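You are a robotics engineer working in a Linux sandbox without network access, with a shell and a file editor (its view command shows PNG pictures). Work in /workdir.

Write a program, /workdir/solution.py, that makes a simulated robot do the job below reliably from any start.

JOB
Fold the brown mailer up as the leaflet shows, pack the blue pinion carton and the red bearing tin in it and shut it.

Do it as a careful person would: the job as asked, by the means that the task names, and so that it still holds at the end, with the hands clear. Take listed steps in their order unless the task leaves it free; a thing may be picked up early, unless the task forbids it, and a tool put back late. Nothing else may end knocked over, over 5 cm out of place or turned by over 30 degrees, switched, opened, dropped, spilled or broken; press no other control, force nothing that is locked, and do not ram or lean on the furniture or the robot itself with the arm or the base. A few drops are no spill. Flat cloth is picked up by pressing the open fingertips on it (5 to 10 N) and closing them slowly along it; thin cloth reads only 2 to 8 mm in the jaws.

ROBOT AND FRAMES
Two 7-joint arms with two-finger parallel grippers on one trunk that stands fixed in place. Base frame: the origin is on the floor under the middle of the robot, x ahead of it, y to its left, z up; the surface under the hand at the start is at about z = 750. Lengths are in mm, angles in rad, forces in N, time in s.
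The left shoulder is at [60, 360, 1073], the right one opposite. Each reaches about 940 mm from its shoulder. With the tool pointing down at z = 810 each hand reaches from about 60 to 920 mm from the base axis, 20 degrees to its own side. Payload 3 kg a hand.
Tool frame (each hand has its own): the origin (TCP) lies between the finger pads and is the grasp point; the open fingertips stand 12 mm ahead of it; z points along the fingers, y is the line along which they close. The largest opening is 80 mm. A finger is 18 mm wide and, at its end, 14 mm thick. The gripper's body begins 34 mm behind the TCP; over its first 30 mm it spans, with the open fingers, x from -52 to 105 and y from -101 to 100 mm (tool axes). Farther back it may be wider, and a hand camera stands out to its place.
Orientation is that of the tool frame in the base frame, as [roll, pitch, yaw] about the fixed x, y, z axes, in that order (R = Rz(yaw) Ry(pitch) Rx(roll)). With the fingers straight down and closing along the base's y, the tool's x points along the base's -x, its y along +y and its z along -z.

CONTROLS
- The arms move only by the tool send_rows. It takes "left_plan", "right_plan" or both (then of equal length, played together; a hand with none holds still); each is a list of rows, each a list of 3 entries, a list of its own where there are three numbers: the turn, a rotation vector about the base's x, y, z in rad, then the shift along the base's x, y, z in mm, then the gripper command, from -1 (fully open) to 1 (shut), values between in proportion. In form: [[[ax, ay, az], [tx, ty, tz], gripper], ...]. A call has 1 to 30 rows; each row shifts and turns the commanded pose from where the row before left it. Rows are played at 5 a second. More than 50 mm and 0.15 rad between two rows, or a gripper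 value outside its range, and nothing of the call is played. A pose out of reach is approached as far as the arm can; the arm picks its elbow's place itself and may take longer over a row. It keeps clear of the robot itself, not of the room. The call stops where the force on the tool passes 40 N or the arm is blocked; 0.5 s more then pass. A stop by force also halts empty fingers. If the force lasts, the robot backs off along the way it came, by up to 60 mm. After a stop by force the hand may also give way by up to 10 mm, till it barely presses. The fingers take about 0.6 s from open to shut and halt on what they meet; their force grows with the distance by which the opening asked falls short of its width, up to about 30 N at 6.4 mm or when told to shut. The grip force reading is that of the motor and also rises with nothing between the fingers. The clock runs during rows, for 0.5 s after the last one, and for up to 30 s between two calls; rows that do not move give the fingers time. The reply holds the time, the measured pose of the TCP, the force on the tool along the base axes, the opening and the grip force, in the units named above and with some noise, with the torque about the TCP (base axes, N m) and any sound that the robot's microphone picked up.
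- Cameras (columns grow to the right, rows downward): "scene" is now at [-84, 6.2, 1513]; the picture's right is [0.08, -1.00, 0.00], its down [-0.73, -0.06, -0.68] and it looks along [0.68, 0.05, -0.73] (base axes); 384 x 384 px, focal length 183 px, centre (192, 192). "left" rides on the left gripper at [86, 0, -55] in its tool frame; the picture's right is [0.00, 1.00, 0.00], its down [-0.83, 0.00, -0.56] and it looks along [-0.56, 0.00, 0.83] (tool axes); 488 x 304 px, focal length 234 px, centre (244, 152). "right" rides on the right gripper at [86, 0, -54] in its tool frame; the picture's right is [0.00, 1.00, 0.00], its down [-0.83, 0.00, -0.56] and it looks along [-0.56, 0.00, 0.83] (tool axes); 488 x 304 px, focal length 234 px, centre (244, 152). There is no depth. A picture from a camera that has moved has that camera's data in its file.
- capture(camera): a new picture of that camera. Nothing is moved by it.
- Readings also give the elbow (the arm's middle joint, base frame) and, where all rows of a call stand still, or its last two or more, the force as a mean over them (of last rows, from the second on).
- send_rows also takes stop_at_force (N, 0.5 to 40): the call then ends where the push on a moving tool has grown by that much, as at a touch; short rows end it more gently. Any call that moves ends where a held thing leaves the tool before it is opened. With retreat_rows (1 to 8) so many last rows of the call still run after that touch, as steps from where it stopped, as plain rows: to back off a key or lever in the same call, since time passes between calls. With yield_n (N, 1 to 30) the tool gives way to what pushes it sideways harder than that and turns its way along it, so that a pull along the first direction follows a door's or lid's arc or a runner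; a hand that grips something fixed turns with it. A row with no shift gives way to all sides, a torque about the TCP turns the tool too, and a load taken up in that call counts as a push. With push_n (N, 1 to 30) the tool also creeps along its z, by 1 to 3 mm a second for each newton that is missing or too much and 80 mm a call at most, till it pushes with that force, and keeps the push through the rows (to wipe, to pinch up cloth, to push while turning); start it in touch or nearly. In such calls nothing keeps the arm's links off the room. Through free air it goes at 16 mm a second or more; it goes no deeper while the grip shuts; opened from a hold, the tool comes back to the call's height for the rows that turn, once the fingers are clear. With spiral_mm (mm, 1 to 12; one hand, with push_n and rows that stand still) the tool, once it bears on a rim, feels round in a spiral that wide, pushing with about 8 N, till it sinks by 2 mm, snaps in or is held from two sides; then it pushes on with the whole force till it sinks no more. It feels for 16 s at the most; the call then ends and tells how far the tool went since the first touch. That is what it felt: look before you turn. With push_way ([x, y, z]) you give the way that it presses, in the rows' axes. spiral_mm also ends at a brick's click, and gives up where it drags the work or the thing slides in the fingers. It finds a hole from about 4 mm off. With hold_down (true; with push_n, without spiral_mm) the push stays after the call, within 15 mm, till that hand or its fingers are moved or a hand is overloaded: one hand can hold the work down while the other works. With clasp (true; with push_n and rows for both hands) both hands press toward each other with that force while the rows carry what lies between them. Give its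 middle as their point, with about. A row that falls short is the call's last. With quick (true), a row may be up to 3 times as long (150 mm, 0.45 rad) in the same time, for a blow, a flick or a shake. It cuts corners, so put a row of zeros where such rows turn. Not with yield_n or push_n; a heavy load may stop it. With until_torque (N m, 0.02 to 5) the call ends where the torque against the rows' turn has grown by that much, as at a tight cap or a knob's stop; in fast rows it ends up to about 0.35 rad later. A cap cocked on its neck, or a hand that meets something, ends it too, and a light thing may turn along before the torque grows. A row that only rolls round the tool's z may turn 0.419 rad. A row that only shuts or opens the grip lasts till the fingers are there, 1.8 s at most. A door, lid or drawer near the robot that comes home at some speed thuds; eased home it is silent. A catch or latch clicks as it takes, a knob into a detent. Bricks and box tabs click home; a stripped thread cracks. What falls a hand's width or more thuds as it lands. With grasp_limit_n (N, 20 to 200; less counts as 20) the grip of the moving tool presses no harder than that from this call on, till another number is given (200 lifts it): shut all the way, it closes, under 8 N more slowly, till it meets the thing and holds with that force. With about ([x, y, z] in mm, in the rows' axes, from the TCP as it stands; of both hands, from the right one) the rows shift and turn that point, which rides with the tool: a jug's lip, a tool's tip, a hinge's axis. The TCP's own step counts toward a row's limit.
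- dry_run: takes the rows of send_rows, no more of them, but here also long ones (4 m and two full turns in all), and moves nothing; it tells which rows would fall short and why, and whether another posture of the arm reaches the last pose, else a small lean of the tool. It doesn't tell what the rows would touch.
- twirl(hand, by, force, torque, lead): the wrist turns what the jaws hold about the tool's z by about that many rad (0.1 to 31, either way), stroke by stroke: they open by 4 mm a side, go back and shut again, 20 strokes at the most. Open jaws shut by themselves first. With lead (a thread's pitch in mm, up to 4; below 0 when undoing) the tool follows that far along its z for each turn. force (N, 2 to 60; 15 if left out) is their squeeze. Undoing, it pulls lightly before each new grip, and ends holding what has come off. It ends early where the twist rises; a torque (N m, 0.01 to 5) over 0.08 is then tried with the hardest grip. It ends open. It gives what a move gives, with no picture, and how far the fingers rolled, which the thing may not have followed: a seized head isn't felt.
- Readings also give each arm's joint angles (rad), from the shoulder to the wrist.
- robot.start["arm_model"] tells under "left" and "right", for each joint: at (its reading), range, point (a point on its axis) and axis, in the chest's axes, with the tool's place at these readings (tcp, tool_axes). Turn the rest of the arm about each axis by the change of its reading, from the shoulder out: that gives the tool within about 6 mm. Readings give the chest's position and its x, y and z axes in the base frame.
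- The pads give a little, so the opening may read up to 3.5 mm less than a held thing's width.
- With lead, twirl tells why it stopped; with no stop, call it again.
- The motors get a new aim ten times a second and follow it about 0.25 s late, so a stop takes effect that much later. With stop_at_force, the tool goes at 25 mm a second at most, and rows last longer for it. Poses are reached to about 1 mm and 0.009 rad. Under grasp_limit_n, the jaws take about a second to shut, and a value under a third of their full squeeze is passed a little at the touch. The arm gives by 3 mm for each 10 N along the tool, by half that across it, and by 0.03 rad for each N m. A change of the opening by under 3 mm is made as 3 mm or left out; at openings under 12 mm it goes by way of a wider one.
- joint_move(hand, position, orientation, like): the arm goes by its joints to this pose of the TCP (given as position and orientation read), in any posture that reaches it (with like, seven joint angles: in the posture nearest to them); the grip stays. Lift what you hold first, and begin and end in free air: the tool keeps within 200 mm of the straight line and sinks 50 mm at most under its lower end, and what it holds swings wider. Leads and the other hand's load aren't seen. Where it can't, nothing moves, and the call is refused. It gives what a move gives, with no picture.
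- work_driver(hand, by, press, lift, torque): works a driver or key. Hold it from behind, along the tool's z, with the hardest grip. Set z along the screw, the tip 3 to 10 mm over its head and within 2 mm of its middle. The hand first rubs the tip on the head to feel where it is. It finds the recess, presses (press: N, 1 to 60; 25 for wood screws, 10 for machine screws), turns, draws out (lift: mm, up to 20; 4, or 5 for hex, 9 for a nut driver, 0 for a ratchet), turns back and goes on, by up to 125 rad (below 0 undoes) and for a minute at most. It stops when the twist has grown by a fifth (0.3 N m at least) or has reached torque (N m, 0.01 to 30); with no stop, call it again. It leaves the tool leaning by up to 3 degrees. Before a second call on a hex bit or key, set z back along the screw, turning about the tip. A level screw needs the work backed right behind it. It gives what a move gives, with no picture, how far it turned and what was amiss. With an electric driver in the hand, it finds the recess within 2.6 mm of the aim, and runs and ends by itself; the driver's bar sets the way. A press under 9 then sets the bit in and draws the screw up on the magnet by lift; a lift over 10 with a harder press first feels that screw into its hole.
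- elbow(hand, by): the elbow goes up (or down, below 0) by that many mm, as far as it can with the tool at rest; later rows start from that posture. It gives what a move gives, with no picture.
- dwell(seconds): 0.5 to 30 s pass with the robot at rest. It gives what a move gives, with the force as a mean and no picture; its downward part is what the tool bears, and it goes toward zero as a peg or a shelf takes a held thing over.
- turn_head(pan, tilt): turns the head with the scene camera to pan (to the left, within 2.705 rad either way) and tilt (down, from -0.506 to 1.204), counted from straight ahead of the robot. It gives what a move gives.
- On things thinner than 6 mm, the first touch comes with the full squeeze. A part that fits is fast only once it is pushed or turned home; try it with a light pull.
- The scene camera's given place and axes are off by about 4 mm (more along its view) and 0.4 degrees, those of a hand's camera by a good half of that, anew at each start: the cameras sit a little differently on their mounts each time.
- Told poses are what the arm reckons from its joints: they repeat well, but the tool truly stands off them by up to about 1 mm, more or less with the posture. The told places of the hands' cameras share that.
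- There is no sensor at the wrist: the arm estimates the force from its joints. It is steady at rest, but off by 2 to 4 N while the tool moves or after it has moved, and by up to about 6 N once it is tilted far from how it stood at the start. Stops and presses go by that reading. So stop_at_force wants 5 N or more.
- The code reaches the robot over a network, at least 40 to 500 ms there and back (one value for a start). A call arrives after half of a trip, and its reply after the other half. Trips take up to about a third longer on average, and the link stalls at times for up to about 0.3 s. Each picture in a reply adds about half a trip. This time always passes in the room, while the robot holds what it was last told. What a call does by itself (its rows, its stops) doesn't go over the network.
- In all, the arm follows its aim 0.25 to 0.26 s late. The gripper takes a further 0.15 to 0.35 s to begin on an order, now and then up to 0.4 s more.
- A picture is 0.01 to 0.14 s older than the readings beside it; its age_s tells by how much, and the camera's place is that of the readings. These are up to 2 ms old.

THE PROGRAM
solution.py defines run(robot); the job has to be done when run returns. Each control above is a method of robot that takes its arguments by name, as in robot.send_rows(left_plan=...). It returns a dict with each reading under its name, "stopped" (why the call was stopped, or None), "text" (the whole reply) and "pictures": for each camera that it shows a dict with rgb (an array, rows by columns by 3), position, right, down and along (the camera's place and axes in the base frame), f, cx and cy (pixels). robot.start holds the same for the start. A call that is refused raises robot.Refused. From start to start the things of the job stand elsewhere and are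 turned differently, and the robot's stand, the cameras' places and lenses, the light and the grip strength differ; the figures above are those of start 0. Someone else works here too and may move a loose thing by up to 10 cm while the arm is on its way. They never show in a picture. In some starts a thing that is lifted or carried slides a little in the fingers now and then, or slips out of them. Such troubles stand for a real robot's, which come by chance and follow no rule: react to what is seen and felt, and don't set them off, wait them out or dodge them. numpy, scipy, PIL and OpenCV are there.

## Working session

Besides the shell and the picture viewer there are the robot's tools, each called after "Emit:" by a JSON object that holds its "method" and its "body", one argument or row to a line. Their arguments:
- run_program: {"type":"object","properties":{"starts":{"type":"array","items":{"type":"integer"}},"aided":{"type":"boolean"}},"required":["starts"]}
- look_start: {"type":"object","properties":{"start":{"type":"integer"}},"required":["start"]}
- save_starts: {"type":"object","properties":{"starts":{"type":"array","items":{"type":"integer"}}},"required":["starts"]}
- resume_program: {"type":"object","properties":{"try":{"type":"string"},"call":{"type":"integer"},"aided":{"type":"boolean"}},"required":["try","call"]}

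Start 0 reads:
clock: 0.0
left_position: [626.4, 203.0, 1084.7]
left_orientation: [-3.141, 0.002, -3.141]
left_force: [0.0, 0.0, 0.0]
left_moment: [0.0, 0.0, 0.0]
left_finger_gap: 80.0
left_gripper_force: 0.1
left_joint angles: [0.192, 0.108, 0.082, 1.897, -0.009, 1.136, 0.278]
left_elbow: [173.2, 330.9, 1378.3]
right_position: [601.9, -343.3, 1090.1]
right_orientation: [-3.141, 0.0, 3.14]
right_force: [0.0, 0.0, 0.0]
right_moment: [0.0, 0.0, 0.0]
right_finger_gap: 80.0
right_gripper_force: 0.1
right_joint angles: [0.047, -0.03, -0.016, 2.054, 0.0, 1.117, 0.033]
right_elbow: [132.9, -358.1, 1391.1]
chest position: [-0.1, 0.1, 1072.9]
chest axes: [[1.0, -0.0002, 0.0], [0.0002, 1.0, 0.0], [0.0, 0.0, 1.0]]
head pan, tilt: [0.079, 0.824]
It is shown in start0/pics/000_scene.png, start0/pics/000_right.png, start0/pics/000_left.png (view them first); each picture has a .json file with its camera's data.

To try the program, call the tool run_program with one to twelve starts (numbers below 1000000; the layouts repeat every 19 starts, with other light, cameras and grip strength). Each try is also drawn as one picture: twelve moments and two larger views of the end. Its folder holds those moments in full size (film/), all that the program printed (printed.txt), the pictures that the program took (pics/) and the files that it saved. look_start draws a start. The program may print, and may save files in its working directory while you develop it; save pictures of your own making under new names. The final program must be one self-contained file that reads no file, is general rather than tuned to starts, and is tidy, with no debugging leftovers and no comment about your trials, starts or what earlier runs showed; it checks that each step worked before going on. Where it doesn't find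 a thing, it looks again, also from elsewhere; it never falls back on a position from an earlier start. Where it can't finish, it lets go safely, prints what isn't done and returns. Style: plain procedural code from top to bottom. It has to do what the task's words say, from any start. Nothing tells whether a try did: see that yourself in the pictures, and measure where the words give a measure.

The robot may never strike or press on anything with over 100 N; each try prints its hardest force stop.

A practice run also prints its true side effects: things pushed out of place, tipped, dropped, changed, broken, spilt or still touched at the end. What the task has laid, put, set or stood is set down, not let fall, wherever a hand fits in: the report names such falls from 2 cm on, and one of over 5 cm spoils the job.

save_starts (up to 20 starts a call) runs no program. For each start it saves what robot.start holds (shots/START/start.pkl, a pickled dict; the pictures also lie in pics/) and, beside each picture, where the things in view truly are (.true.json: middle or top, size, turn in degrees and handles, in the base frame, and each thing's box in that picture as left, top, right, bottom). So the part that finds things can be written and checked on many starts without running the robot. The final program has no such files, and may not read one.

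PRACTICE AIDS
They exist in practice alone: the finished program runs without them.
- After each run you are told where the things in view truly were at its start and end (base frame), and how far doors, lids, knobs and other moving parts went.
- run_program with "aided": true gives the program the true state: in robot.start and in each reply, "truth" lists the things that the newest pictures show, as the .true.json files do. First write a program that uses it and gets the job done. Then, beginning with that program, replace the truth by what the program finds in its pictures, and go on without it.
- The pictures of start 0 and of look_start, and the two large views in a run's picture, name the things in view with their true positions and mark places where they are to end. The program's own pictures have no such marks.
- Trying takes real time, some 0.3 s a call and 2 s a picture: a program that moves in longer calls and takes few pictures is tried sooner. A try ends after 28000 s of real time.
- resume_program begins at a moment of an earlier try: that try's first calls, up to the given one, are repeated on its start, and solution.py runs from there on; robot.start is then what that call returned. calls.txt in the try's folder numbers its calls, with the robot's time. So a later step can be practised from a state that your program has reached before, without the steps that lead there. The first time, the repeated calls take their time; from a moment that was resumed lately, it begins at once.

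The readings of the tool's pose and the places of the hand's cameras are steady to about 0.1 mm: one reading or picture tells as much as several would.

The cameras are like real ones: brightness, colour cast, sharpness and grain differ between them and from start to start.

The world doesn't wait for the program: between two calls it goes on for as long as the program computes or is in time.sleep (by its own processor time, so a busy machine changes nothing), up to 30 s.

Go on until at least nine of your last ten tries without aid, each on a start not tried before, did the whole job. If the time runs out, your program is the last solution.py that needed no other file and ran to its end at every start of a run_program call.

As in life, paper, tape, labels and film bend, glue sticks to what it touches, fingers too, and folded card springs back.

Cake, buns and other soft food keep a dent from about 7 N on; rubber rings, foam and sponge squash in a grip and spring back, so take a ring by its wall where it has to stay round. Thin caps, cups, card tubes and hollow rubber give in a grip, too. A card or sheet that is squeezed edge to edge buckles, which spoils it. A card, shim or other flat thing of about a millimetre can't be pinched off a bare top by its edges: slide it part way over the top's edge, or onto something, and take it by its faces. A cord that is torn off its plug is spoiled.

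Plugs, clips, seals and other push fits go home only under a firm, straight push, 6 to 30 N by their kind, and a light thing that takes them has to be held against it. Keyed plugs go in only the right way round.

```bash
cd /workdir; ls -laR . | head -50; cat start0/pics/*.json
```

```text
.:
total 16
drwxr-xr-x  4 agent agent 4096 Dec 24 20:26 .
drwxr-xr-x 22 root  root  4096 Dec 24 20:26 ..
drwxr-xr-x  2 agent agent 4096 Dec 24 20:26 pics
drwxr-xr-x  3 agent agent 4096 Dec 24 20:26 start0

./pics:
total 8
drwxr-xr-x 2 agent agent 4096 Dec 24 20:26 .
drwxr-xr-x 4 agent agent 4096 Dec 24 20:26 ..

./start0:
total 12
drwxr-xr-x 3 agent agent 4096 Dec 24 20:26 .
drwxr-xr-x 4 agent agent 4096 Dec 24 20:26 ..
drwxr-xr-x 2 agent agent 4096 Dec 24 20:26 pics

./start0/pics:
total 664
drwxr-xr-x 2 agent agent   4096 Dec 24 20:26 .
drwxr-xr-x 3 agent agent   4096 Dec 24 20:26 ..
-rw-r--r-- 1 agent agent    190 Jan  1  1970 000_left.json
-rw-r--r-- 1 agent agent 221972 Jan  1  1970 000_left.png
-rw-r--r-- 1 agent agent    193 Jan  1  1970 000_right.json
-rw-r--r-- 1 agent agent 226102 Jan  1  1970 000_right.png
-rw-r--r-- 1 agent agent    189 Jan  1  1970 000_scene.json
-rw-r--r-- 1 agent agent 200850 Jan  1  1970 000_scene.png
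{"position": [541.2, 202.8, 1138.7], "right": [-0.0, 1.0, -0.0009], "down": [0.826, 0.0005, 0.5636], "along": [0.5636, -0.0008, -0.826], "f": 234.3, "cx": 244.0, "cy": 152.0, "age_s": 0.044}{"position": [517.2, -343.5, 1143.7], "right": [0.0016, 1.0, 0.0001], "down": [0.8264, -0.0014, 0.563], "along": [0.563, -0.0008, -0.8264], "f": 234.3, "cx": 244.0, "cy": 152.0, "age_s": 0.042}{"position": [-84.0, 6.2, 1513.0], "right": [0.0777, -0.997, 0.0], "down": [-0.732, -0.057, -0.679], "along": [0.6769, 0.0527, -0.7342], "f": 183.0, "cx": 192.0, "cy": 192.0, "age_s": 0.03}
```

View /workdir/start0/pics/000_scene.png

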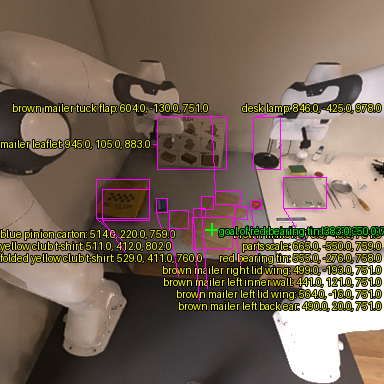

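View /workdir/start0/pics/000_right.png

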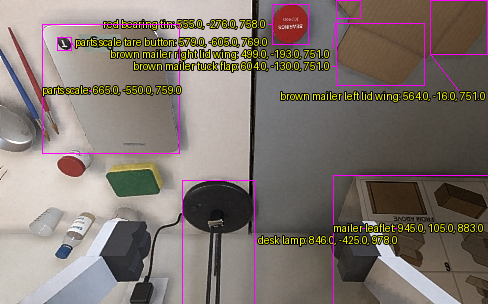

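View /workdir/start0/pics/000_left.png

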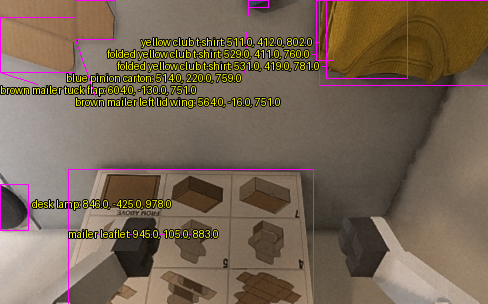

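Emit:
{"method": "save_starts", "body": {
  "starts": [0,1,2,3,4,5,6,7,8,9,10,11,12,13,14,15,16,17,18]
}}

```text
shots/0: start.pkl, pics/000_scene.true.json, pics/000_right.true.json, pics/000_left.true.json
shots/1: start.pkl, pics/000_scene.true.json, pics/000_right.true.json, pics/000_left.true.json
shots/2: start.pkl, pics/000_scene.true.json, pics/000_right.true.json, pics/000_left.true.json
shots/3: start.pkl, pics/000_scene.true.json, pics/000_right.true.json, pics/000_left.true.json
shots/4: start.pkl, pics/000_scene.true.json, pics/000_right.true.json, pics/000_left.true.json
shots/5: start.pkl, pics/000_scene.true.json, pics/000_right.true.json, pics/000_left.true.json
shots/6: start.pkl, pics/000_scene.true.json, pics/000_right.true.json, pics/000_left.true.json
shots/7: start.pkl, pics/000_scene.true.json, pics/000_right.true.json, pics/000_left.true.json
shots/8: start.pkl, pics/000_scene.true.json, pics/000_right.true.json, pics/000_left.true.json
shots/9: start.pkl, pics/000_scene.true.json, pics/000_right.true.json, pics/000_left.true.json
shots/10: start.pkl, pics/000_scene.true.json, pics/000_right.true.json, pics/000_left.true.json
shots/11: start.pkl, pics/000_scene.true.json, pics/000_right.true.json, pics/000_left.true.json
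shots/12: start.pkl, pics/000_scene.true.json, pics/000_right.true.json, pics/000_left.true.json
shots/13: start.pkl, pics/000_scene.true.json, pics/000_right.true.json, pics/000_left.true.json
shots/14: start.pkl, pics/000_scene.true.json, pics/000_right.true.json, pics/000_left.true.json
shots/15: start.pkl, pics/000_scene.true.json, pics/000_right.true.json, pics/000_left.true.json
shots/16: start.pkl, pics/000_scene.true.json, pics/000_right.true.json, pics/000_left.true.json
shots/17: start.pkl, pics/000_scene.true.json, pics/000_right.true.json, pics/000_left.true.json
shots/18: start.pkl, pics/000_scene.true.json, pics/000_right.true.json, pics/000_left.true.json
```

```bash
cd /workdir; ls shots shots/0 shots/0/pics; cat shots/0/pics/*scene.true.json; nproc; free -g; python3 -V; pip list 2>/dev/null
```

```text
shots:
0
1
10
11
12
13
14
15
16
17
18
2
3
4
5
6
7
8
9

shots/0:
pics
start.pkl

shots/0/pics:
000_left.json
000_left.png
000_left.true.json
000_right.json
000_right.png
000_right.true.json
000_scene.json
000_scene.png
000_scene.true.json
{"time_s": 0.0, "things": [{"name": "brown mailer", "centre": [379.0, -49.0, 751.0], "size": [166.0, 103.0, 3.0], "yaw": -110.0, "tilt": 0, "foot_top_z": [750.0, 753.0], "box": [192, 217, 232, 248]}, {"name": "blue pinion carton", "centre": [514.0, 220.0, 759.0], "size": [75.0, 48.0, 18.0], "yaw": 17.0, "tilt": 0, "foot_top_z": [750.0, 768.0], "box": [156, 198, 167, 212]}, {"name": "brown mailer inside", "top": [383.0, -50.0, 753.0], "size": [122.0, 76.0], "yaw": -110.0}, {"name": "red bearing tin", "centre": [555.0, -276.0, 758.0], "size": [50.0, 50.0, 17.0], "yaw": -87.0, "tilt": 0, "foot_top_z": [750.0, 767.0], "box": [251, 200, 261, 209]}, {"name": "yellow club t-shirt", "centre": [511.0, 412.0, 802.0], "corners": [[625.0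, 510.0, 798.0], [404.0, 509.0, 804.0], [397.0, 317.0, 799.0], [621.0, 304.0, 798.0]], "top_z": 824.0, "own_corners": [[631.0, 433.0, 805.0], [628.0, 368.0, 800.0], [541.0, 341.0, 801.0], [545.0, 484.0, 803.0]], "lies_open": 0.27, "neck": [636.0, 412.0, 799.0], "box": [96, 179, 149, 218]}, {"name": "desk lamp", "centre": [846.0, -425.0, 978.0], "size": [170.0, 374.0, 456.0], "yaw": -78.0, "tilt": 0, "foot_top_z": [750.0, 1206.0], "box": [253, 117, 280, 169]}, {"name": "folded yellow club t-shirt", "centre": [531.0, 419.0, 781.0], "size": [215.0, 244.0, 21.0], "yaw": -89.0, "tilt": 0, "foot_top_z": [771.0, 791.0]}, {"name": "brown mailer right lid wing", "centre": [499.0, -193.0, 751.0], "handles": [[501.0, -217.0, 751.0]], "moves": "turns", "axis": [-0.94, 0.34, 0.0], "pivot": [505.0, -171.0, 751.0], "now": 0.0, "shut_open": [90.0, 0.0], "box": [234, 206, 247, 219]}, {"name": "brown mailer left inner wall", "centre": [441.0, 121.0, 751.0], "handles": [[448.0, 142.0, 751.0]], "moves": "turns", "axis": [0.94, -0.34, 0.0], "pivot": [430.0, 93.0, 751.0], "now": -0.0, "shut_open": [90.0, 0.0], "box": [169, 210, 188, 228]}, {"name": "parts scale", "centre": [665.0, -550.0, 759.0], "size": [170.0, 220.0, 18.0], "yaw": -90.0, "tilt": 0, "foot_top_z": [750.0, 768.0], "box": [283, 177, 326, 208]}, {"name": "folded yellow club t-shirt", "centre": [529.0, 411.0, 760.0], "size": [215.0, 244.0, 21.0], "yaw": -91.0, "tilt": 0, "foot_top_z": [748.0, 772.0], "box": [102, 189, 149, 220]}, {"name": "brown mailer tuck flap", "centre": [604.0, -130.0, 751.0], "handles": [[622.0, -137.0, 751.0]], "moves": "turns", "axis": [-0.34, -0.94, 0.0], "pivot": [578.0, -121.0, 751.0], "now": -0.0, "shut_open": [90.0, 0.0], "box": [215, 191, 240, 204]}, {"name": "brown mailer left lid wing", "centre": [564.0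, -16.0, 751.0], "handles": [[581.0, 1.0, 751.0]], "moves": "turns", "axis": [0.94, -0.34, 0.0], "pivot": [555.0, -36.0, 751.0], "now": 0.0, "shut_open": [90.0, 0.0], "box": [201, 196, 213, 209]}, {"name": "brown mailer left back ear", "centre": [490.0, 20.0, 751.0], "handles": [[492.0, 37.0, 751.0]], "moves": "turns", "axis": [0.94, -0.34, 0.0], "pivot": [484.0, -2.0, 751.0], "now": 0.0, "shut_open": [90.0, 0.0], "box": [193, 208, 205, 217]}, {"name": "mailer leaflet", "centre": [945.0, 105.0, 883.0], "size": [420.0, 193.0, 265.0], "yaw": -91.0, "tilt": 0, "foot_top_z": [750.0, 1015.0], "box": [157, 116, 226, 169]}, {"name": "parts scale tare button", "centre": [579.0, -605.0, 769.0], "handles": [[579.0, -605.0, 771.0]], "moves": "slides", "axis": [0.0, 0.0, -1.0], "now": -0.0, "shut_open": [0.0, 2.0]}]}2
               total        used        free      shared  buff/cache   available
Mem:               3           0           3           0           0           3
Swap:              0           0           0
Python 3.13.15
```

```bash
cd /workdir; cat > t1.py <<'E'
import json,glob,pickle
for s in range(19):
    seen={}
    for c in ['scene','left','right']:
        d=json.load(open(f'shots/{s}/pics/000_{c}.true.json'))
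        for t in d['things']:
            seen.setdefault(t['name'],t)
    print('---',s)
    for n,t in seen.items():
        if 'brown mailer ' in n and 'inside' not in n: continue
        print('  ',n,t.get('centre',t.get('top')),t.get('size'),t.get('yaw'))
E
python3 t1.py; python3 -c "
import pickle
d=pickle.load(open('shots/0/start.pkl','rb'))
for k,v in d.items():
    if k!='pictures': print(k,v)
"
```

```text
--- 0
   brown mailer [379.0, -49.0, 751.0] [166.0, 103.0, 3.0] -110.0
   blue pinion carton [514.0, 220.0, 759.0] [75.0, 48.0, 18.0] 17.0
   brown mailer inside [383.0, -50.0, 753.0] [122.0, 76.0] -110.0
   red bearing tin [555.0, -276.0, 758.0] [50.0, 50.0, 17.0] -87.0
   yellow club t-shirt [511.0, 412.0, 802.0] None None
   desk lamp [846.0, -425.0, 978.0] [170.0, 374.0, 456.0] -78.0
   folded yellow club t-shirt [531.0, 419.0, 781.0] [215.0, 244.0, 21.0] -89.0
   parts scale [665.0, -550.0, 759.0] [170.0, 220.0, 18.0] -90.0
   mailer leaflet [945.0, 105.0, 883.0] [420.0, 193.0, 265.0] -91.0
   parts scale tare button [579.0, -605.0, 769.0] None None
--- 1
   brown mailer [529.0, 60.0, 751.0] [166.0, 103.0, 3.0] -96.0
   blue pinion carton [690.0, 264.0, 759.0] [75.0, 48.0, 18.0] 13.0
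   brown mailer inside [533.0, 60.0, 753.0] [122.0, 76.0] -96.0
   red bearing tin [605.0, -180.0, 758.0] [50.0, 50.0, 17.0] -111.0
   yellow club t-shirt [611.0, 462.0, 802.0] None None
   folded yellow club t-shirt [629.0, 461.0, 760.0] [215.0, 244.0, 21.0] -91.0
   instruction sheet [485.0, -400.0, 750.0] None None
--- 2
   brown mailer [555.0, 49.0, 751.0] [166.0, 103.0, 3.0] -86.0
   blue pinion carton [656.0, 228.0, 759.0] [75.0, 48.0, 18.0] -6.0
   brown mailer inside [559.0, 50.0, 753.0] [122.0, 76.0] -86.0
   red bearing tin [680.0, -260.0, 758.0] [50.0, 50.0, 17.0] -115.0
   yellow club t-shirt [611.0, 412.0, 802.0] None None
   folded yellow club t-shirt [629.0, 411.0, 760.0] [215.0, 244.0, 21.0] -91.0
--- 3
   brown mailer [437.0, 77.0, 751.0] [166.0, 103.0, 3.0] -95.0
   blue pinion carton [540.0, 242.0, 759.0] [75.0, 48.0, 18.0] 0.0
   brown mailer inside [440.0, 77.0, 753.0] [122.0, 76.0] -95.0
   red bearing tin [576.0, -269.0, 758.0] [50.0, 50.0, 17.0] -84.0
   yellow club t-shirt [511.0, 412.0, 802.0] None None
   desk lamp [846.0, -425.0, 978.0] [170.0, 374.0, 456.0] -78.0
   folded yellow club t-shirt [529.0, 411.0, 760.0] [215.0, 244.0, 21.0] -91.0
--- 4
   brown mailer [456.0, 66.0, 751.0] [166.0, 103.0, 3.0] -81.0
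   blue pinion carton [540.0, 242.0, 759.0] [75.0, 48.0, 18.0] 0.0
   brown mailer inside [460.0, 67.0, 753.0] [122.0, 76.0] -81.0
   red bearing tin [564.0, -249.0, 758.0] [50.0, 50.0, 17.0] -122.0
   yellow club t-shirt [511.0, 412.0, 802.0] None None
   folded yellow club t-shirt [529.0, 411.0, 760.0] [215.0, 244.0, 21.0] -91.0
--- 5
   brown mailer [434.0, -8.0, 751.0] [166.0, 103.0, 3.0] -94.0
   blue pinion carton [538.0, 269.0, 759.0] [75.0, 48.0, 18.0] 21.0
   brown mailer inside [438.0, -8.0, 753.0] [122.0, 76.0] -94.0
   red bearing tin [535.0, -203.0, 758.0] [50.0, 50.0, 17.0] -56.0
   parts scale [665.0, -500.0, 759.0] [170.0, 220.0, 18.0] -90.0
   yellow club t-shirt [511.0, 462.0, 802.0] None None
   folded yellow club t-shirt [531.0, 469.0, 781.0] [215.0, 244.0, 21.0] -89.0
--- 6
   brown mailer [526.0, -29.0, 751.0] [166.0, 103.0, 3.0] -108.0
   blue pinion carton [649.0, 218.0, 759.0] [75.0, 48.0, 18.0] -16.0
   brown mailer inside [530.0, -30.0, 753.0] [122.0, 76.0] -108.0
   red bearing tin [718.0, -246.0, 758.0] [50.0, 50.0, 17.0] -92.0
   yellow club t-shirt [661.0, 412.0, 802.0] None None
   folded yellow club t-shirt [679.0, 411.0, 760.0] [215.0, 244.0, 21.0] -91.0
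--- 7
   brown mailer [375.0, 25.0, 751.0] [166.0, 103.0, 3.0] -73.0
   blue pinion carton [540.0, 234.0, 759.0] [75.0, 48.0, 18.0] -2.0
   brown mailer inside [378.0, 26.0, 753.0] [122.0, 76.0] -73.0
   red bearing tin [524.0, -238.0, 758.0] [50.0, 50.0, 17.0] -92.0
   yellow club t-shirt [511.0, 412.0, 802.0] None None
   folded yellow club t-shirt [529.0, 411.0, 760.0] [215.0, 244.0, 21.0] -91.0
--- 8
   brown mailer [544.0, 1.0, 751.0] [166.0, 103.0, 3.0] -70.0
   blue pinion carton [703.0, 262.0, 759.0] [75.0, 48.0, 18.0] 29.0
   brown mailer inside [548.0, 2.0, 753.0] [122.0, 76.0] -70.0
   red bearing tin [700.0, -222.0, 758.0] [50.0, 50.0, 17.0] -89.0
--- 9
   brown mailer [551.0, 0.0, 751.0] [166.0, 103.0, 3.0] -120.0
   blue pinion carton [690.0, 213.0, 759.0] [75.0, 48.0, 18.0] -29.0
   brown mailer inside [555.0, -2.0, 753.0] [122.0, 76.0] -120.0
   red bearing tin [662.0, -241.0, 758.0] [50.0, 50.0, 17.0] -94.0
   yellow club t-shirt [611.0, 412.0, 802.0] None None
   folded yellow club t-shirt [631.0, 419.0, 781.0] [215.0, 244.0, 21.0] -89.0
   instruction sheet [485.0, -450.0, 750.0] None None
--- 10
   brown mailer [470.0, 17.0, 751.0] [166.0, 103.0, 3.0] -127.0
   blue pinion carton [629.0, 260.0, 759.0] [75.0, 48.0, 18.0] -10.0
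   brown mailer inside [473.0, 14.0, 753.0] [122.0, 76.0] -127.0
   red bearing tin [590.0, -218.0, 758.0] [50.0, 50.0, 17.0] -90.0
   yellow club t-shirt [561.0, 462.0, 802.0] None None
   folded yellow club t-shirt [581.0, 469.0, 781.0] [215.0, 244.0, 21.0] -89.0
--- 11
   brown mailer [567.0, -16.0, 751.0] [166.0, 103.0, 3.0] -76.0
   blue pinion carton [675.0, 227.0, 759.0] [75.0, 48.0, 18.0] -23.0
   brown mailer inside [571.0, -15.0, 753.0] [122.0, 76.0] -76.0
   red bearing tin [709.0, -241.0, 758.0] [50.0, 50.0, 17.0] -68.0
   instruction sheet [535.0, -450.0, 750.0] None None
--- 12
   brown mailer [439.0, -45.0, 751.0] [166.0, 103.0, 3.0] -79.0
   blue pinion carton [525.0, 243.0, 759.0] [75.0, 48.0, 18.0] -1.0
   brown mailer inside [443.0, -44.0, 753.0] [122.0, 76.0] -79.0
   red bearing tin [568.0, -238.0, 758.0] [50.0, 50.0, 17.0] -78.0
   yellow club t-shirt [511.0, 412.0, 802.0] None None
   folded yellow club t-shirt [531.0, 419.0, 781.0] [215.0, 244.0, 21.0] -89.0
   mailer leaflet [870.0, 95.0, 883.0] [420.0, 193.0, 265.0] -91.0
--- 13
   brown mailer [474.0, -69.0, 751.0] [166.0, 103.0, 3.0] -83.0
   blue pinion carton [568.0, 216.0, 759.0] [75.0, 48.0, 18.0] -15.0
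   brown mailer inside [478.0, -68.0, 753.0] [122.0, 76.0] -83.0
   red bearing tin [614.0, -249.0, 758.0] [50.0, 50.0, 17.0] -67.0
   yellow club t-shirt [561.0, 412.0, 802.0] None None
   instruction sheet [435.0, -450.0, 750.0] None None
--- 14
   brown mailer [470.0, 34.0, 751.0] [166.0, 103.0, 3.0] -114.0
   blue pinion carton [681.0, 210.0, 759.0] [75.0, 48.0, 18.0] 5.0
   brown mailer inside [474.0, 32.0, 753.0] [122.0, 76.0] -114.0
   red bearing tin [623.0, -252.0, 758.0] [50.0, 50.0, 17.0] -63.0
   yellow club t-shirt [611.0, 412.0, 802.0] None None
   folded yellow club t-shirt [629.0, 411.0, 760.0] [215.0, 244.0, 21.0] -91.0
--- 15
   brown mailer [512.0, 77.0, 751.0] [166.0, 103.0, 3.0] -108.0
   blue pinion carton [643.0, 332.0, 759.0] [75.0, 48.0, 18.0] 18.0
   brown mailer inside [516.0, 76.0, 753.0] [122.0, 76.0] -108.0
   red bearing tin [667.0, -140.0, 758.0] [50.0, 50.0, 17.0] -75.0
   yellow club t-shirt [611.0, 512.0, 802.0] None None
   folded yellow club t-shirt [629.0, 511.0, 760.0] [215.0, 244.0, 21.0] -91.0
   instruction sheet [485.0, -350.0, 750.0] None None
--- 16
   brown mailer [558.0, -18.0, 751.0] [166.0, 103.0, 3.0] -102.0
   blue pinion carton [628.0, 243.0, 759.0] [75.0, 48.0, 18.0] 1.0
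   brown mailer inside [562.0, -19.0, 753.0] [122.0, 76.0] -102.0
   red bearing tin [671.0, -253.0, 758.0] [50.0, 50.0, 17.0] -74.0
   yellow club t-shirt [611.0, 412.0, 802.0] None None
   folded yellow club t-shirt [631.0, 419.0, 781.0] [215.0, 244.0, 21.0] -89.0
   instruction sheet [485.0, -450.0, 750.0] None None
--- 17
   brown mailer [412.0, -20.0, 751.0] [166.0, 103.0, 3.0] -104.0
   blue pinion carton [569.0, 203.0, 759.0] [75.0, 48.0, 18.0] 21.0
   brown mailer inside [416.0, -21.0, 753.0] [122.0, 76.0] -104.0
   red bearing tin [556.0, -254.0, 758.0] [50.0, 50.0, 17.0] -90.0
   yellow club t-shirt [511.0, 412.0, 802.0] None None
   folded yellow club t-shirt [531.0, 419.0, 781.0] [215.0, 244.0, 21.0] -89.0
   desk lamp [846.0, -425.0, 978.0] [170.0, 374.0, 456.0] -78.0
   parts scale [665.0, -550.0, 759.0] [170.0, 220.0, 18.0] -90.0
--- 18
   brown mailer [423.0, 59.0, 751.0] [166.0, 103.0, 3.0] -79.0
   blue pinion carton [590.0, 242.0, 759.0] [75.0, 48.0, 18.0] 0.0
   brown mailer inside [427.0, 59.0, 753.0] [122.0, 76.0] -79.0
   red bearing tin [617.0, -259.0, 758.0] [50.0, 50.0, 17.0] -68.0
   yellow club t-shirt [561.0, 412.0, 802.0] None None
stopped None
text clock: 0.0
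left_position: [626.4, 203.0, 1084.7]
left_orientation: [-3.141, 0.002, -3.141]
left_force: [0.0, 0.0, 0.0]
left_moment: [0.0, 0.0, 0.0]
left_finger_gap: 80.0
left_gripper_force: 0.1
left_joint angles: [0.192, 0.108, 0.082, 1.897, -0.009, 1.136, 0.278]
left_elbow: [173.2, 330.9, 1378.3]
right_position: [601.9, -343.3, 1090.1]
right_orientation: [-3.141, 0.0, 3.14]
right_force: [0.0, 0.0, 0.0]
right_moment: [0.0, 0.0, 0.0]
right_finger_gap: 80.0
right_gripper_force: 0.1
right_joint angles: [0.047, -0.03, -0.016, 2.054, 0.0, 1.117, 0.033]
right_elbow: [132.9, -358.1, 1391.1]
chest position: [-0.1, 0.1, 1072.9]
chest axes: [[1.0, -0.0002, 0.0], [0.0002, 1.0, 0.0], [0.0, 0.0, 1.0]]
head pan, tilt: [0.079, 0.824]
clock 0.0
left_position [626.4, 203.0, 1084.7]
left_orientation [-3.141, 0.002, -3.141]
left_force [0.0, 0.0, 0.0]
left_moment [0.0, 0.0, 0.0]
left_finger_gap 80.0
left_gripper_force 0.1
left_joint angles [0.192, 0.108, 0.082, 1.897, -0.009, 1.136, 0.278]
left_elbow [173.2, 330.9, 1378.3]
right_position [601.9, -343.3, 1090.1]
right_orientation [-3.141, 0.0, 3.14]
right_force [0.0, 0.0, 0.0]
right_moment [0.0, 0.0, 0.0]
right_finger_gap 80.0
right_gripper_force 0.1
right_joint angles [0.047, -0.03, -0.016, 2.054, 0.0, 1.117, 0.033]
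right_elbow [132.9, -358.1, 1391.1]
chest position [-0.1, 0.1, 1072.9]
chest axes [[1.0, -0.0002, 0.0], [0.0002, 1.0, 0.0], [0.0, 0.0, 1.0]]
head pan, tilt [0.079, 0.824]
arm_model {'left': {'at': [0.19111, 0.10873, 0.08238, 1.89647, -0.00942, 1.13551, 0.27698], 'range': [[-2.86234, 2.86234], [-1.72788, 1.72788], [-2.86234, 2.86234], [0.10472, 3.03687], [-2.86234, 2.86234], [-0.57596, 3.12414], [-3.64774, 2.07694]], 'point': [[60.0, 360.0, 0.0], [60.0, 360.0, 0.0], [93.7, 353.5, 314.1], [172.6, 331.3, 305.2], [541.3, 227.3, 218.6], [541.3, 227.3, 218.6], [626.1, 203.1, 111.7]], 'axis': [[0.0, 0.0, -1.0], [0.19, 0.9818, 0.0], [-0.1065, 0.0206, -0.9941], [0.2696, 0.9629, -0.0089], [-0.8727, 0.2483, 0.4204], [0.2734, 0.9619, -0.0004], [-0.0012, 0.0008, 1.0]], 'slides': [False, False, False, False, False, False, False], 'tcp': [626.2, 203.0, 11.7], 'tool_axes': [[-1.0, 0.0, -0.0012], [0.0, 1.0, -0.0008], [0.0012, -0.0008, -1.0]]}, 'right': {'at': [0.04747, -0.03019, -0.01641, 2.05513, -0.00017, 1.11631, 0.03246], 'range': [[-2.86234, 2.86234], [-1.72788, 1.72788], [-2.86234, 2.86234], [0.10472, 3.03687], [-2.86234, 2.86234], [-0.57596, 3.12414], [-3.64774, 2.07694]], 'point': [[60.0, -360.0, 0.0], [60.0, -360.0, 0.0], [50.5, -360.5, 315.9], [132.9, -357.9, 318.3], [514.0, -346.0, 224.0], [514.0, -346.0, 224.0], [602.0, -343.2, 117.1]], 'axis': [[0.0, 0.0, 1.0], [-0.0474, 0.9989, 0.0], [-0.0301, -0.0014, 0.9995], [-0.0311, 0.9995, 0.0005], [0.8982, 0.0282, -0.4386], [-0.0312, 0.9995, 0.0003], [0.0003, 0.0003, -1.0]], 'slides': [False, False, False, False, False, False, False], 'tcp': [602.0, -343.2, 17.1], 'tool_axes': [[-1.0, 0.0014, -0.0003], [0.0014, 1.0, 0.0003], [0.0003, 0.0003, -1.0]]}}
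```

```bash
cd /workdir; python3 -c "
import cv2,numpy as np
ims=[cv2.imread(f'shots/{s}/pics/000_scene.png') for s in range(19)]
ims.append(ims[0]*0)
ims=[cv2.resize(i[90:300,60:330],None,fx=1.45,fy=1.45,interpolation=cv2.INTER_CUBIC) for i in ims]
cv2.imwrite('m.png',np.vstack([np.hstack(ims[r*5:r*5+5]) for r in range(4)]))
print(cv2.__version__,np.__version__)
import scipy;print(scipy.__version__)
try:
  import matplotlib;print(matplotlib.__version__)
except Exception as e:print(e)
"
```

```text
4.12.0 2.3.5
1.16.1
No module named 'matplotlib'
```

View /workdir/m.png

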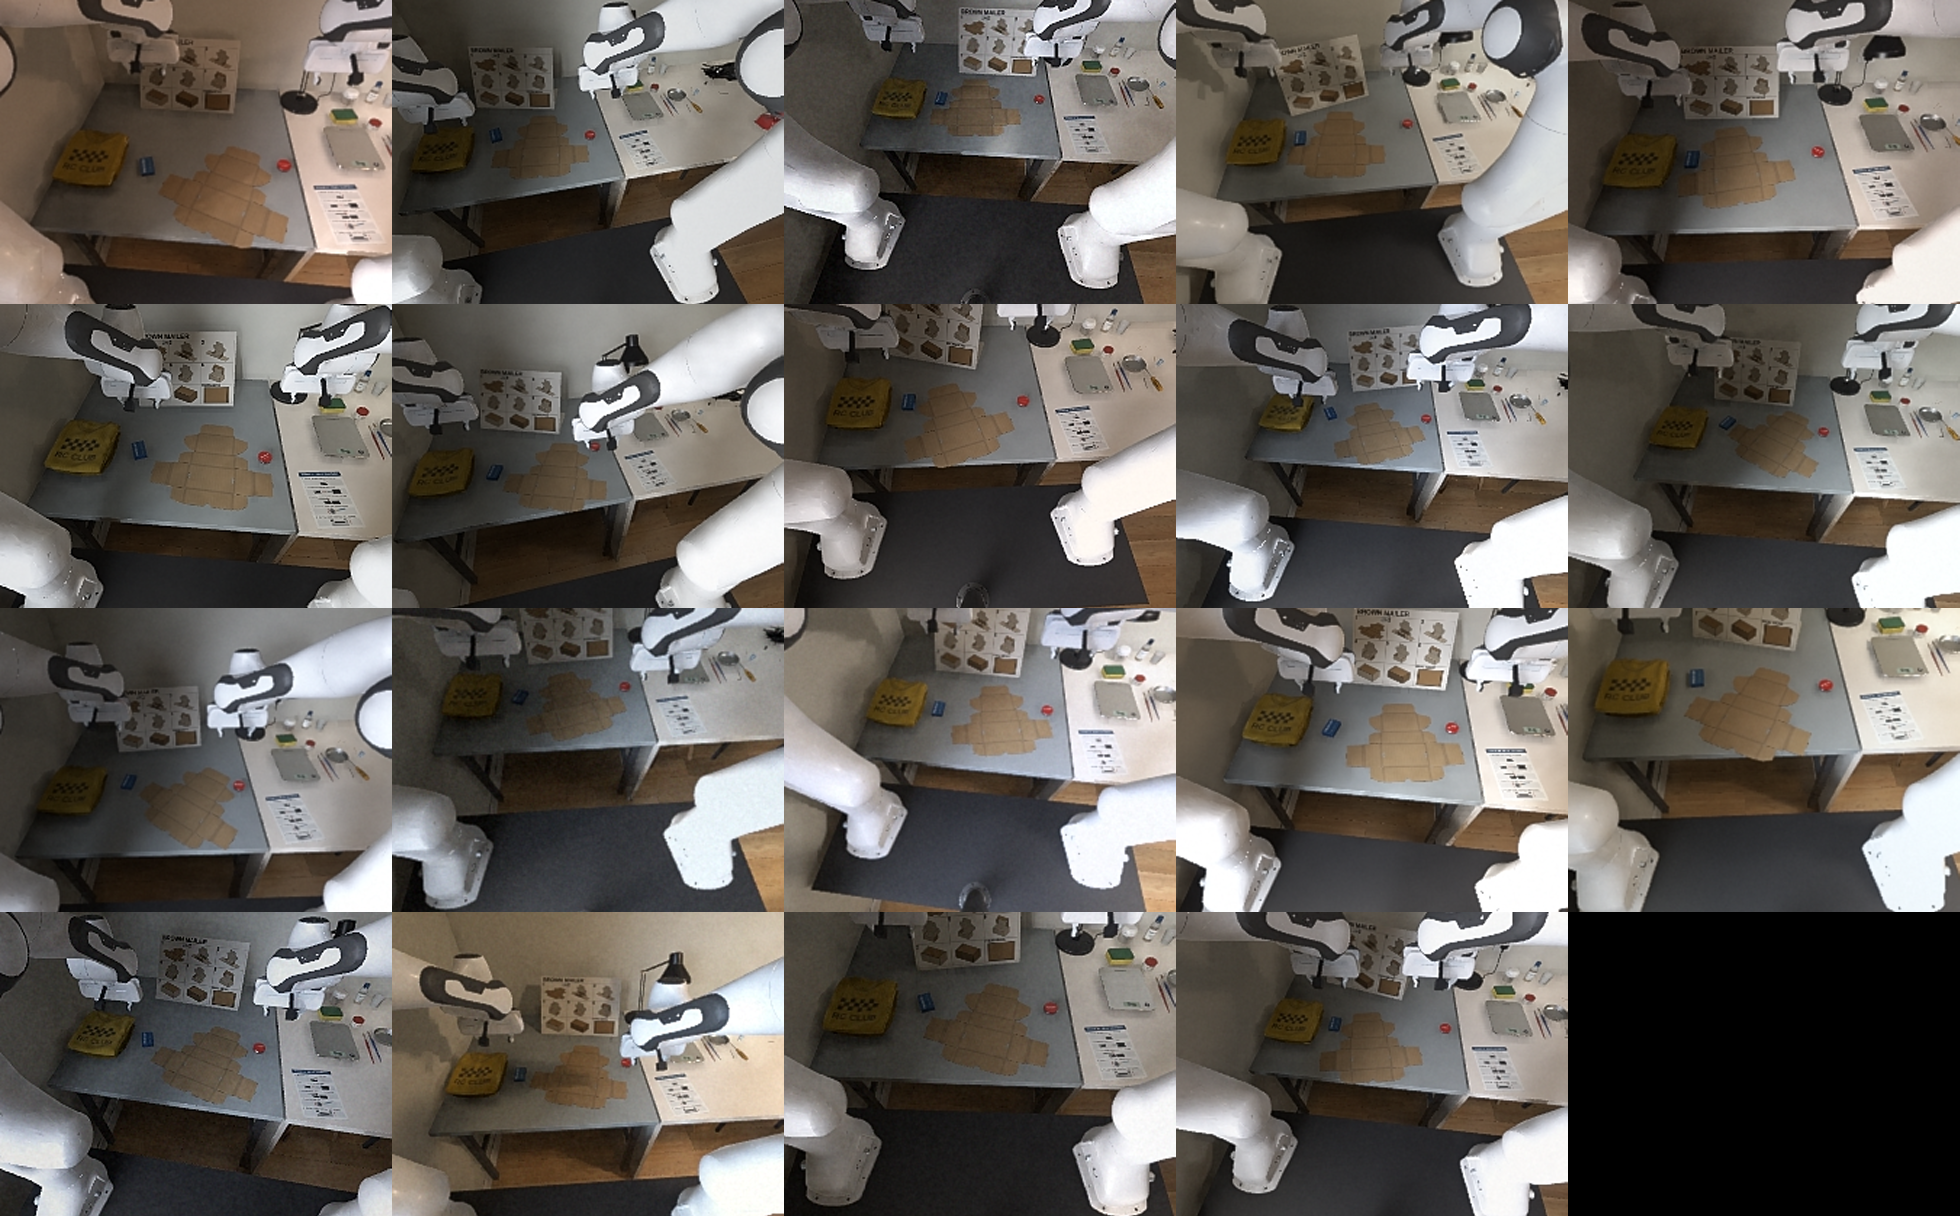

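```bash
cd /workdir; cat > solution.py <<'E'
import numpy as np, json, pickle
from scipy.spatial.transform import Rotation as Rot

def run(robot):
    st={'r':robot.start}
    def pose(h):
        r=st['r']; return np.array(r[h+'_position']), Rot.from_euler('xyz',r[h+'_orientation']).as_matrix()
    def move(h,p,R,g=-1):
        p0,R0=pose(h)
        rv=Rot.from_matrix(R@R0.T).as_rotvec(); d=np.array(p)-p0
        n=int(max(np.linalg.norm(d)/45,np.linalg.norm(rv)/0.14))+1
        rows=[[list(rv/n),list(d/n),g]]*n
        st['r']=robot.send_rows(**{h+'_plan':rows})
        print(st['r']['text'])
        print(st['r'].keys(), st['r'].get('pictures',{}).keys())
    def cam(h,pos,along,down):
        along=np.array(along,float);along/=np.linalg.norm(along)
        down=np.array(down,float);down-=along*(down@along);down/=np.linalg.norm(down)
        right=np.cross(down,along)
        C=np.stack([right,down,along],1)
        Ct=np.array([[0,1,0],[-.826,0,-.5636],[-.5636,0,.826]]).T
        R=C@Ct.T
        u,_,vt=np.linalg.svd(R);R=u@vt
        move(h,np.array(pos)-R@np.array([86,0,-55]),R)
        r=robot.capture(camera=h)
        for t in r['truth'] if isinstance(r['truth'],list) else [r['truth']]: print(t)
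    cam('left',[720,105,1080],[.85,0,-.55],[1,0,1])
    cam('left',[760,190,1060],[.85,0,-.55],[1,0,1])
    cam('left',[760,20,1060],[.85,0,-.55],[1,0,1])
    cam('left',[720,190,980],[.85,0,-.55],[1,0,1])
    cam('left',[720,20,980],[.85,0,-.55],[1,0,1])
    cam('left',[440,0,1120],[0,0,-1],[1,0,0])
    cam('left',[400,-50,1000],[0,0,-1],[.94,-.34,0])
    cam('left',[420,50,930],[0,0,-1],[.94,-.34,0])
    cam('left',[530,-100,950],[0,0,-1],[.94,-.34,0])
E
```

```text
(no output)
```

Emit:
{"method": "run_program", "body": {
  "starts": [0],
  "aided": true
}}

```text
start 0: the program ran to its end; ended at 16 s after 18 calls; force stops 0; side effects: none; picture: runs/002_start0/film.png
truly, at the start (base frame, mm): brown mailer middle [379.0, -49.0, 751.0], turned -110.0 degrees; blue pinion carton middle [514.0, 220.0, 759.0], turned 17.0 degrees; brown mailer inside top [383.0, -50.0, 753.0], turned -110.0 degrees; red bearing tin middle [555.0, -276.0, 758.0], turned -87.0 degrees; yellow club t-shirt middle [511.0, 412.0, 802.0], its own corners (two of the hem, then the upper outer ends) [[631.0, 433.0, 805.0], [628.0, 368.0, 800.0], [541.0, 341.0, 801.0], [545.0, 484.0, 803.0]], the middle of its top edge [636.0, 412.0, 799.0], 27% lying open; desk lamp middle [846.0, -425.0, 978.0], turned -78.0 degrees; folded yellow club t-shirt middle [531.0, 419.0, 781.0], turned -89.0 degrees; brown mailer right lid wing middle [499.0, -193.0, 751.0], turned to 0.0 degrees (shut 90.0, open 0.0); brown mailer left inner wall middle [441.0, 121.0, 751.0], turned to -0.0 degrees (shut 90.0, open 0.0); parts scale middle [665.0, -550.0, 759.0], turned -90.0 degrees; folded yellow club t-shirt middle [529.0, 411.0, 760.0], turned -91.0 degrees; brown mailer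 tuck flap middle [604.0, -130.0, 751.0], turned to -0.0 degrees (shut 90.0, open 0.0); brown mailer left lid wing middle [564.0, -16.0, 751.0], turned to 0.0 degrees (shut 90.0, open 0.0); brown mailer left back ear middle [490.0, 20.0, 751.0], turned to 0.0 degrees (shut 90.0, open 0.0); mailer leaflet middle [945.0, 105.0, 883.0], turned -91.0 degrees; parts scale tare button middle [579.0, -605.0, 769.0], slid to -0.0 (shut 0.0, open 2.0)
truly, at the end (base frame, mm): brown mailer middle [379.0, -49.0, 751.0], turned -110.0 degrees; brown mailer inside top [383.0, -50.0, 753.0], turned -110.0 degrees; red bearing tin middle [555.0, -276.0, 758.0], turned -87.0 degrees; brown mailer lid middle [532.0, -104.0, 751.0], turned to -0.0 degrees (shut 90.0, open 0.0); brown mailer tuck flap middle [604.0, -130.0, 751.0], turned to -0.0 degrees (shut 90.0, open 0.0); brown mailer left lid wing middle [564.0, -16.0, 751.0], turned to 0.0 degrees (shut 90.0, open 0.0); brown mailer right lid wing middle [499.0, -193.0, 751.0], turned to 0.0 degrees (shut 90.0, open 0.0); brown mailer back wall middle [456.0, -77.0, 751.0], turned to -0.0 degrees (shut 90.0, open 0.0); brown mailer left back ear middle [490.0, 20.0, 751.0], turned to 0.0 degrees (shut 90.0, open 0.0); brown mailer right back ear middle [420.0, -173.0, 751.0], turned to 0.0 degrees (shut 90.0, open 0.0); brown mailer left outer wall middle [418.0, 58.0, 751.0], turned to -0.0 degrees (shut 90.0, open 0.0); brown mailer right outer wall middle [340.0, -156.0, 751.0], turned to -0.0 degrees (shut 90.0, open 0.0); brown mailer left wall top middle [429.0, 90.0, 751.0], turned to -0.0 degrees (shut 90.0, open 0.0); brown mailer right wall top middle [328.0, -188.0, 751.0], turned to -0.0 degrees (shut 90.0, open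 0.0); brown mailer left inner wall middle [441.0, 121.0, 751.0], turned to -0.0 degrees (shut 90.0, open 0.0); brown mailer right inner wall middle [317.0, -219.0, 751.0], turned to -0.0 degrees (shut 90.0, open 0.0)
truly, parts that move: brown mailer right lid wing turns from 90 (shut) to 0 (open) degrees: 0 at the start, 0 to 0 on the way, 0 at the end; brown mailer left inner wall turns from 90 (shut) to 0 (open) degrees: -0 at the start, -0 to -0 on the way, -0 at the end; brown mailer tuck flap turns from 90 (shut) to 0 (open) degrees: -0 at the start, -0 to -0 on the way, -0 at the end; brown mailer left lid wing turns from 90 (shut) to 0 (open) degrees: 0 at the start, 0 to 0 on the way, 0 at the end; brown mailer left back ear turns from 90 (shut) to 0 (open) degrees: 0 at the start, 0 to 0 on the way, 0 at the end; parts scale tare button slides from 0 (shut) to 2 (open) mm: -0 at the start, -0 to -0 on the way, -0 at the end; brown mailer lid turns from 90 (shut) to 0 (open) degrees: -0 at the start, -0 to -0 on the way, -0 at the end; brown mailer right back ear turns from 90 (shut) to 0 (open) degrees: 0 at the start, 0 to 0 on the way, 0 at the end
_z': [750.0, 767.0]}
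{'name': 'brown mailer lid', 'centre': [532.0, -104.0, 751.0], 'moves': 'turns', 'axis': [-0.34, -0.94, 0.0], 'pivot': [485.0, -87.0, 751.0], 'now': -0.0, 'shut_open': [90.0, 0.0]}
{'name': 'brown mailer tuck flap', 'centre': [604.0, -130.0, 751.0], 'handles': [[622.0, -137.0, 751.0]], 'moves': 'turns', 'axis': [-0.34, -0.94, 0.0], 'pivot': [578.0, -121.0, 751.0], 'now': -0.0, 'shut_open': [90.0, 0.0]}
{'name': 'brown mailer left lid wing', 'centre': [564.0, -16.0, 751.0], 'handles': [[581.0, 1.0, 751.0]], 'moves': 'turns', 'axis': [0.94, -0.34, 0.0], 'pivot': [555.0, -36.0, 751.0], 'now': 0.0, 'shut_open': [90.0, 0.0]}
{'name': 'brown mailer right lid wing', 'centre': [499.0, -193.0, 751.0], 'handles': [[501.0, -217.0, 751.0]], 'moves': 'turns', 'axis': [-0.94, 0.34, 0.0], 'pivot': [505.0, -171.0, 751.0], 'now': 0.0, 'shut_open': [90.0, 0.0]}
{'name': 'brown mailer back wall', 'centre': [456.0, -77.0, 751.0], 'moves': 'turns', 'axis': [-0.34, -0.94, 0.0], 'pivot': [427.0, -66.0, 751.0], 'now': -0.0, 'shut_open': [90.0, 0.0]}
{'name': 'brown mailer left back ear', 'centre': [490.0, 20.0, 751.0], 'handles': [[492.0, 37.0, 751.0]], 'moves': 'turns', 'axis': [0.94, -0.34, 0.0], 'pivot': [484.0, -2.0, 751.0], 'now': 0.0, 'shut_open': [90.0, 0.0]}
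{'name': 'brown mailer right back ear', 'centre': [420.0, -173.0, 751.0], 'handles': [[410.0, -187.0, 751.0]], 'moves': 'turns', 'axis': [-0.94, 0.34, 0.0], 'pivot': [429.0, -152.0, 751.0], 'now': 0.0, 'shut_open': [90.0, 0.0]}
{'name': 'brown mailer left outer wall', 'centre': [418.0, 58.0, 751.0], 'moves': 'turns', 'axis': [0.94, -0.34, 0.0], 'pivot': [407.0, 30.0, 751.0], 'now': -0.0, 'shut_open': [90.0, 0.0]}
{'name': 'brown mailer right outer wall', 'centre': [340.0, -156.0, 751.0], 'moves': 'turns', 'axis': [-0.94, 0.34, 0.0], 'pivot': [350.0, -127.0, 751.0], 'now': -0.0, 'shut_open': [90.0, 0.0]}
{'name': 'brown mailer left wall top', 'centre': [429.0, 90.0, 751.0], 'moves': 'turns', 'axis': [0.94, -0.34, 0.0], 'pivot': [428.0, 87.0, 751.0], 'now': -0.0, 'shut_open': [90.0, 0.0]}
{'name': 'brown mailer right wall top', 'centre': [328.0, -188.0, 751.0], 'moves': 'turns', 'axis': [-0.94, 0.34, 0.0], 'pivot': [330.0, -184.0, 751.0], 'now': -0.0, 'shut_open': [90.0, 0.0]}
{'name': 'brown mailer left inner wall', 'centre': [441.0, 121.0, 751.0], 'handles': [[448.0, 142.0, 751.0]], 'moves': 'turns', 'axis': [0.94, -0.34, 0.0], 'pivot': [430.0, 93.0, 751.0], 'now': -0.0, 'shut_open': [90.0, 0.0]}
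```

```bash
cd /workdir; ls -R runs/002_start0 | head -70; head -c 2500 runs/002_start0/printed.txt; cat runs/002_start0/calls.txt | cut -c1-200
```

```text
runs/002_start0:
calls.txt
film
film.png
pics
printed.txt
solution.py

runs/002_start0/film:
00_0s.png
01_0s.png
02_6s.png
03_6s.png
04_6s.png
05_6s.png
06_12s.png
07_12s.png
08_12s.png
09_12s.png
10_16s.png
11_16s.png

runs/002_start0/pics:
000_left.json
000_left.png
000_right.json
000_right.png
000_scene.json
000_scene.png
002_left.json
002_left.png
004_left.json
004_left.png
006_left.json
006_left.png
009_left.json
009_left.png
011_left.json
011_left.png
013_left.json
013_left.png
016_left.json
016_left.png
018_left.json
018_left.png
020_left.json
020_left.png
clock: 1.6
left_position: [820.0, 105.6, 1064.7]
left_orientation: [-3.14, 0.391, 3.141]
left_force: [0.9, 0.2, 2.5]
left_moment: [-0.05, 0.21, -0.09]
left_finger_gap: 80.0
left_gripper_force: 0.0
left_joint angles: [0.309, 0.644, 0.051, 1.267, -0.208, 0.869, 0.449]
left_elbow: [301.9, 278.0, 1276.2]
right_position: [601.6, -343.1, 1090.6]
right_orientation: [-3.141, 0.002, 3.14]
right_force: [-0.6, -0.9, 0.3]
right_moment: [0.44, -0.04, -0.11]
right_finger_gap: 80.0
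right_gripper_force: 0.0
right_joint angles: [0.047, -0.031, -0.016, 2.056, 0.0, 1.115, 0.033]
right_elbow: [132.9, -358.1, 1391.1]
left joints allow a turn about the tool's z of: [4.363, -1.745]
chest position: [-0.4, 0.3, 1072.9]
chest axes: [[1.0, 0.0, 0.0003], [0.0, 1.0, -0.0002], [-0.0003, 0.0002, 1.0]]
head pan, tilt: [0.079, 0.824]
dict_keys(['stopped', 'text', 'clock', 'left_position', 'left_orientation', 'left_force', 'left_moment', 'left_finger_gap', 'left_gripper_force', 'left_joint angles', 'left_elbow', 'right_position', 'right_orientation', 'right_force', 'right_moment', 'right_finger_gap', 'right_gripper_force', 'right_joint angles', 'right_elbow', "left joints allow a turn about the tool's z of", 'chest position', 'chest axes', 'head pan, tilt', 'truth', 'pictures']) dict_keys([])
{'name': 'brown mailer', 'centre': [379.0, -49.0, 751.0], 'size': [166.0, 103.0, 3.0], 'yaw': -110.0, 'tilt': 0, 'foot_top_z': [750.0, 753.0]}
{'name': 'blue pinion carton', 'centre': [514.0, 220.0, 759.0], 'size': [75.0, 48.0, 18.0], 'yaw': 17.0, 'tilt': 0, 'foot_top_z': [750.0, 768.0]}
{'name': 'brown mailer inside', 'top': [383.0, -50.0, 753.0], 'size': [122.0, 76.0], 'yaw': -110.0}
{'name': 'red bearing tin', 'centre': [555.0, -276.0, 758.0], 'size': [50.0, 50.0, 17.0], 'yaw': -87.0, 'tilt': 0, 'foot_top_z': [750.0, 767.0]}
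{'name': 'mailer leaflet', 'centre': [945.0, 105.0, 883.0], 'size': [420.0, 193.0, 265.0], 'yaw': -91.0, 'tilt': 0, 'foot_top_z': [750.0, 1015.0]}
{'name': 'desk lamp', 'centre': [846.0, -425.0, 978.0], 'size': [170.0, 374.0, 456.0], 'yaw': -78.0, 'tilt': 0, 'foot_top_z': [750.0, 1206.0]}
{'name': 'brown mailer right lid wing', 'centre': [499.0, -193.0, 751.0], 'handles': [[501.0, -217.0, 751.0]], 'moves': 'turns', 'axis': [-0.94, 0.34, 0.0], 'pivot': [505.0, -171.0, 751.0], 'now': 0.0, 'shut_open': [90.0, 0.0]}
{'name': 'parts scale', 'centre': [665.0, -550.0, 759.0], 'size': [170.0, 220.0, 18.0], 'yaw': -90.0, 'tilt': 0, 'foot_top_z': [750.0, 768.0]}
{'name': 'brown mailer tu1 1.6 s send_rows
2 1.6 s capture
3 2.9 s send_rows
4 3.0 s capture
5 4.5 s send_rows
6 4.6 s capture
7 6.4 s send_rows
8 6.5 s capture
9 7.9 s send_rows
10 8.0 s capture
11 10.3 s send_rows
12 10.4 s capture
13 12.0 s send_rows
14 12.1 s capture
15 13.3 s send_rows
16 13.4 s capture
17 15.5 s send_rows
18 15.6 s capture
```

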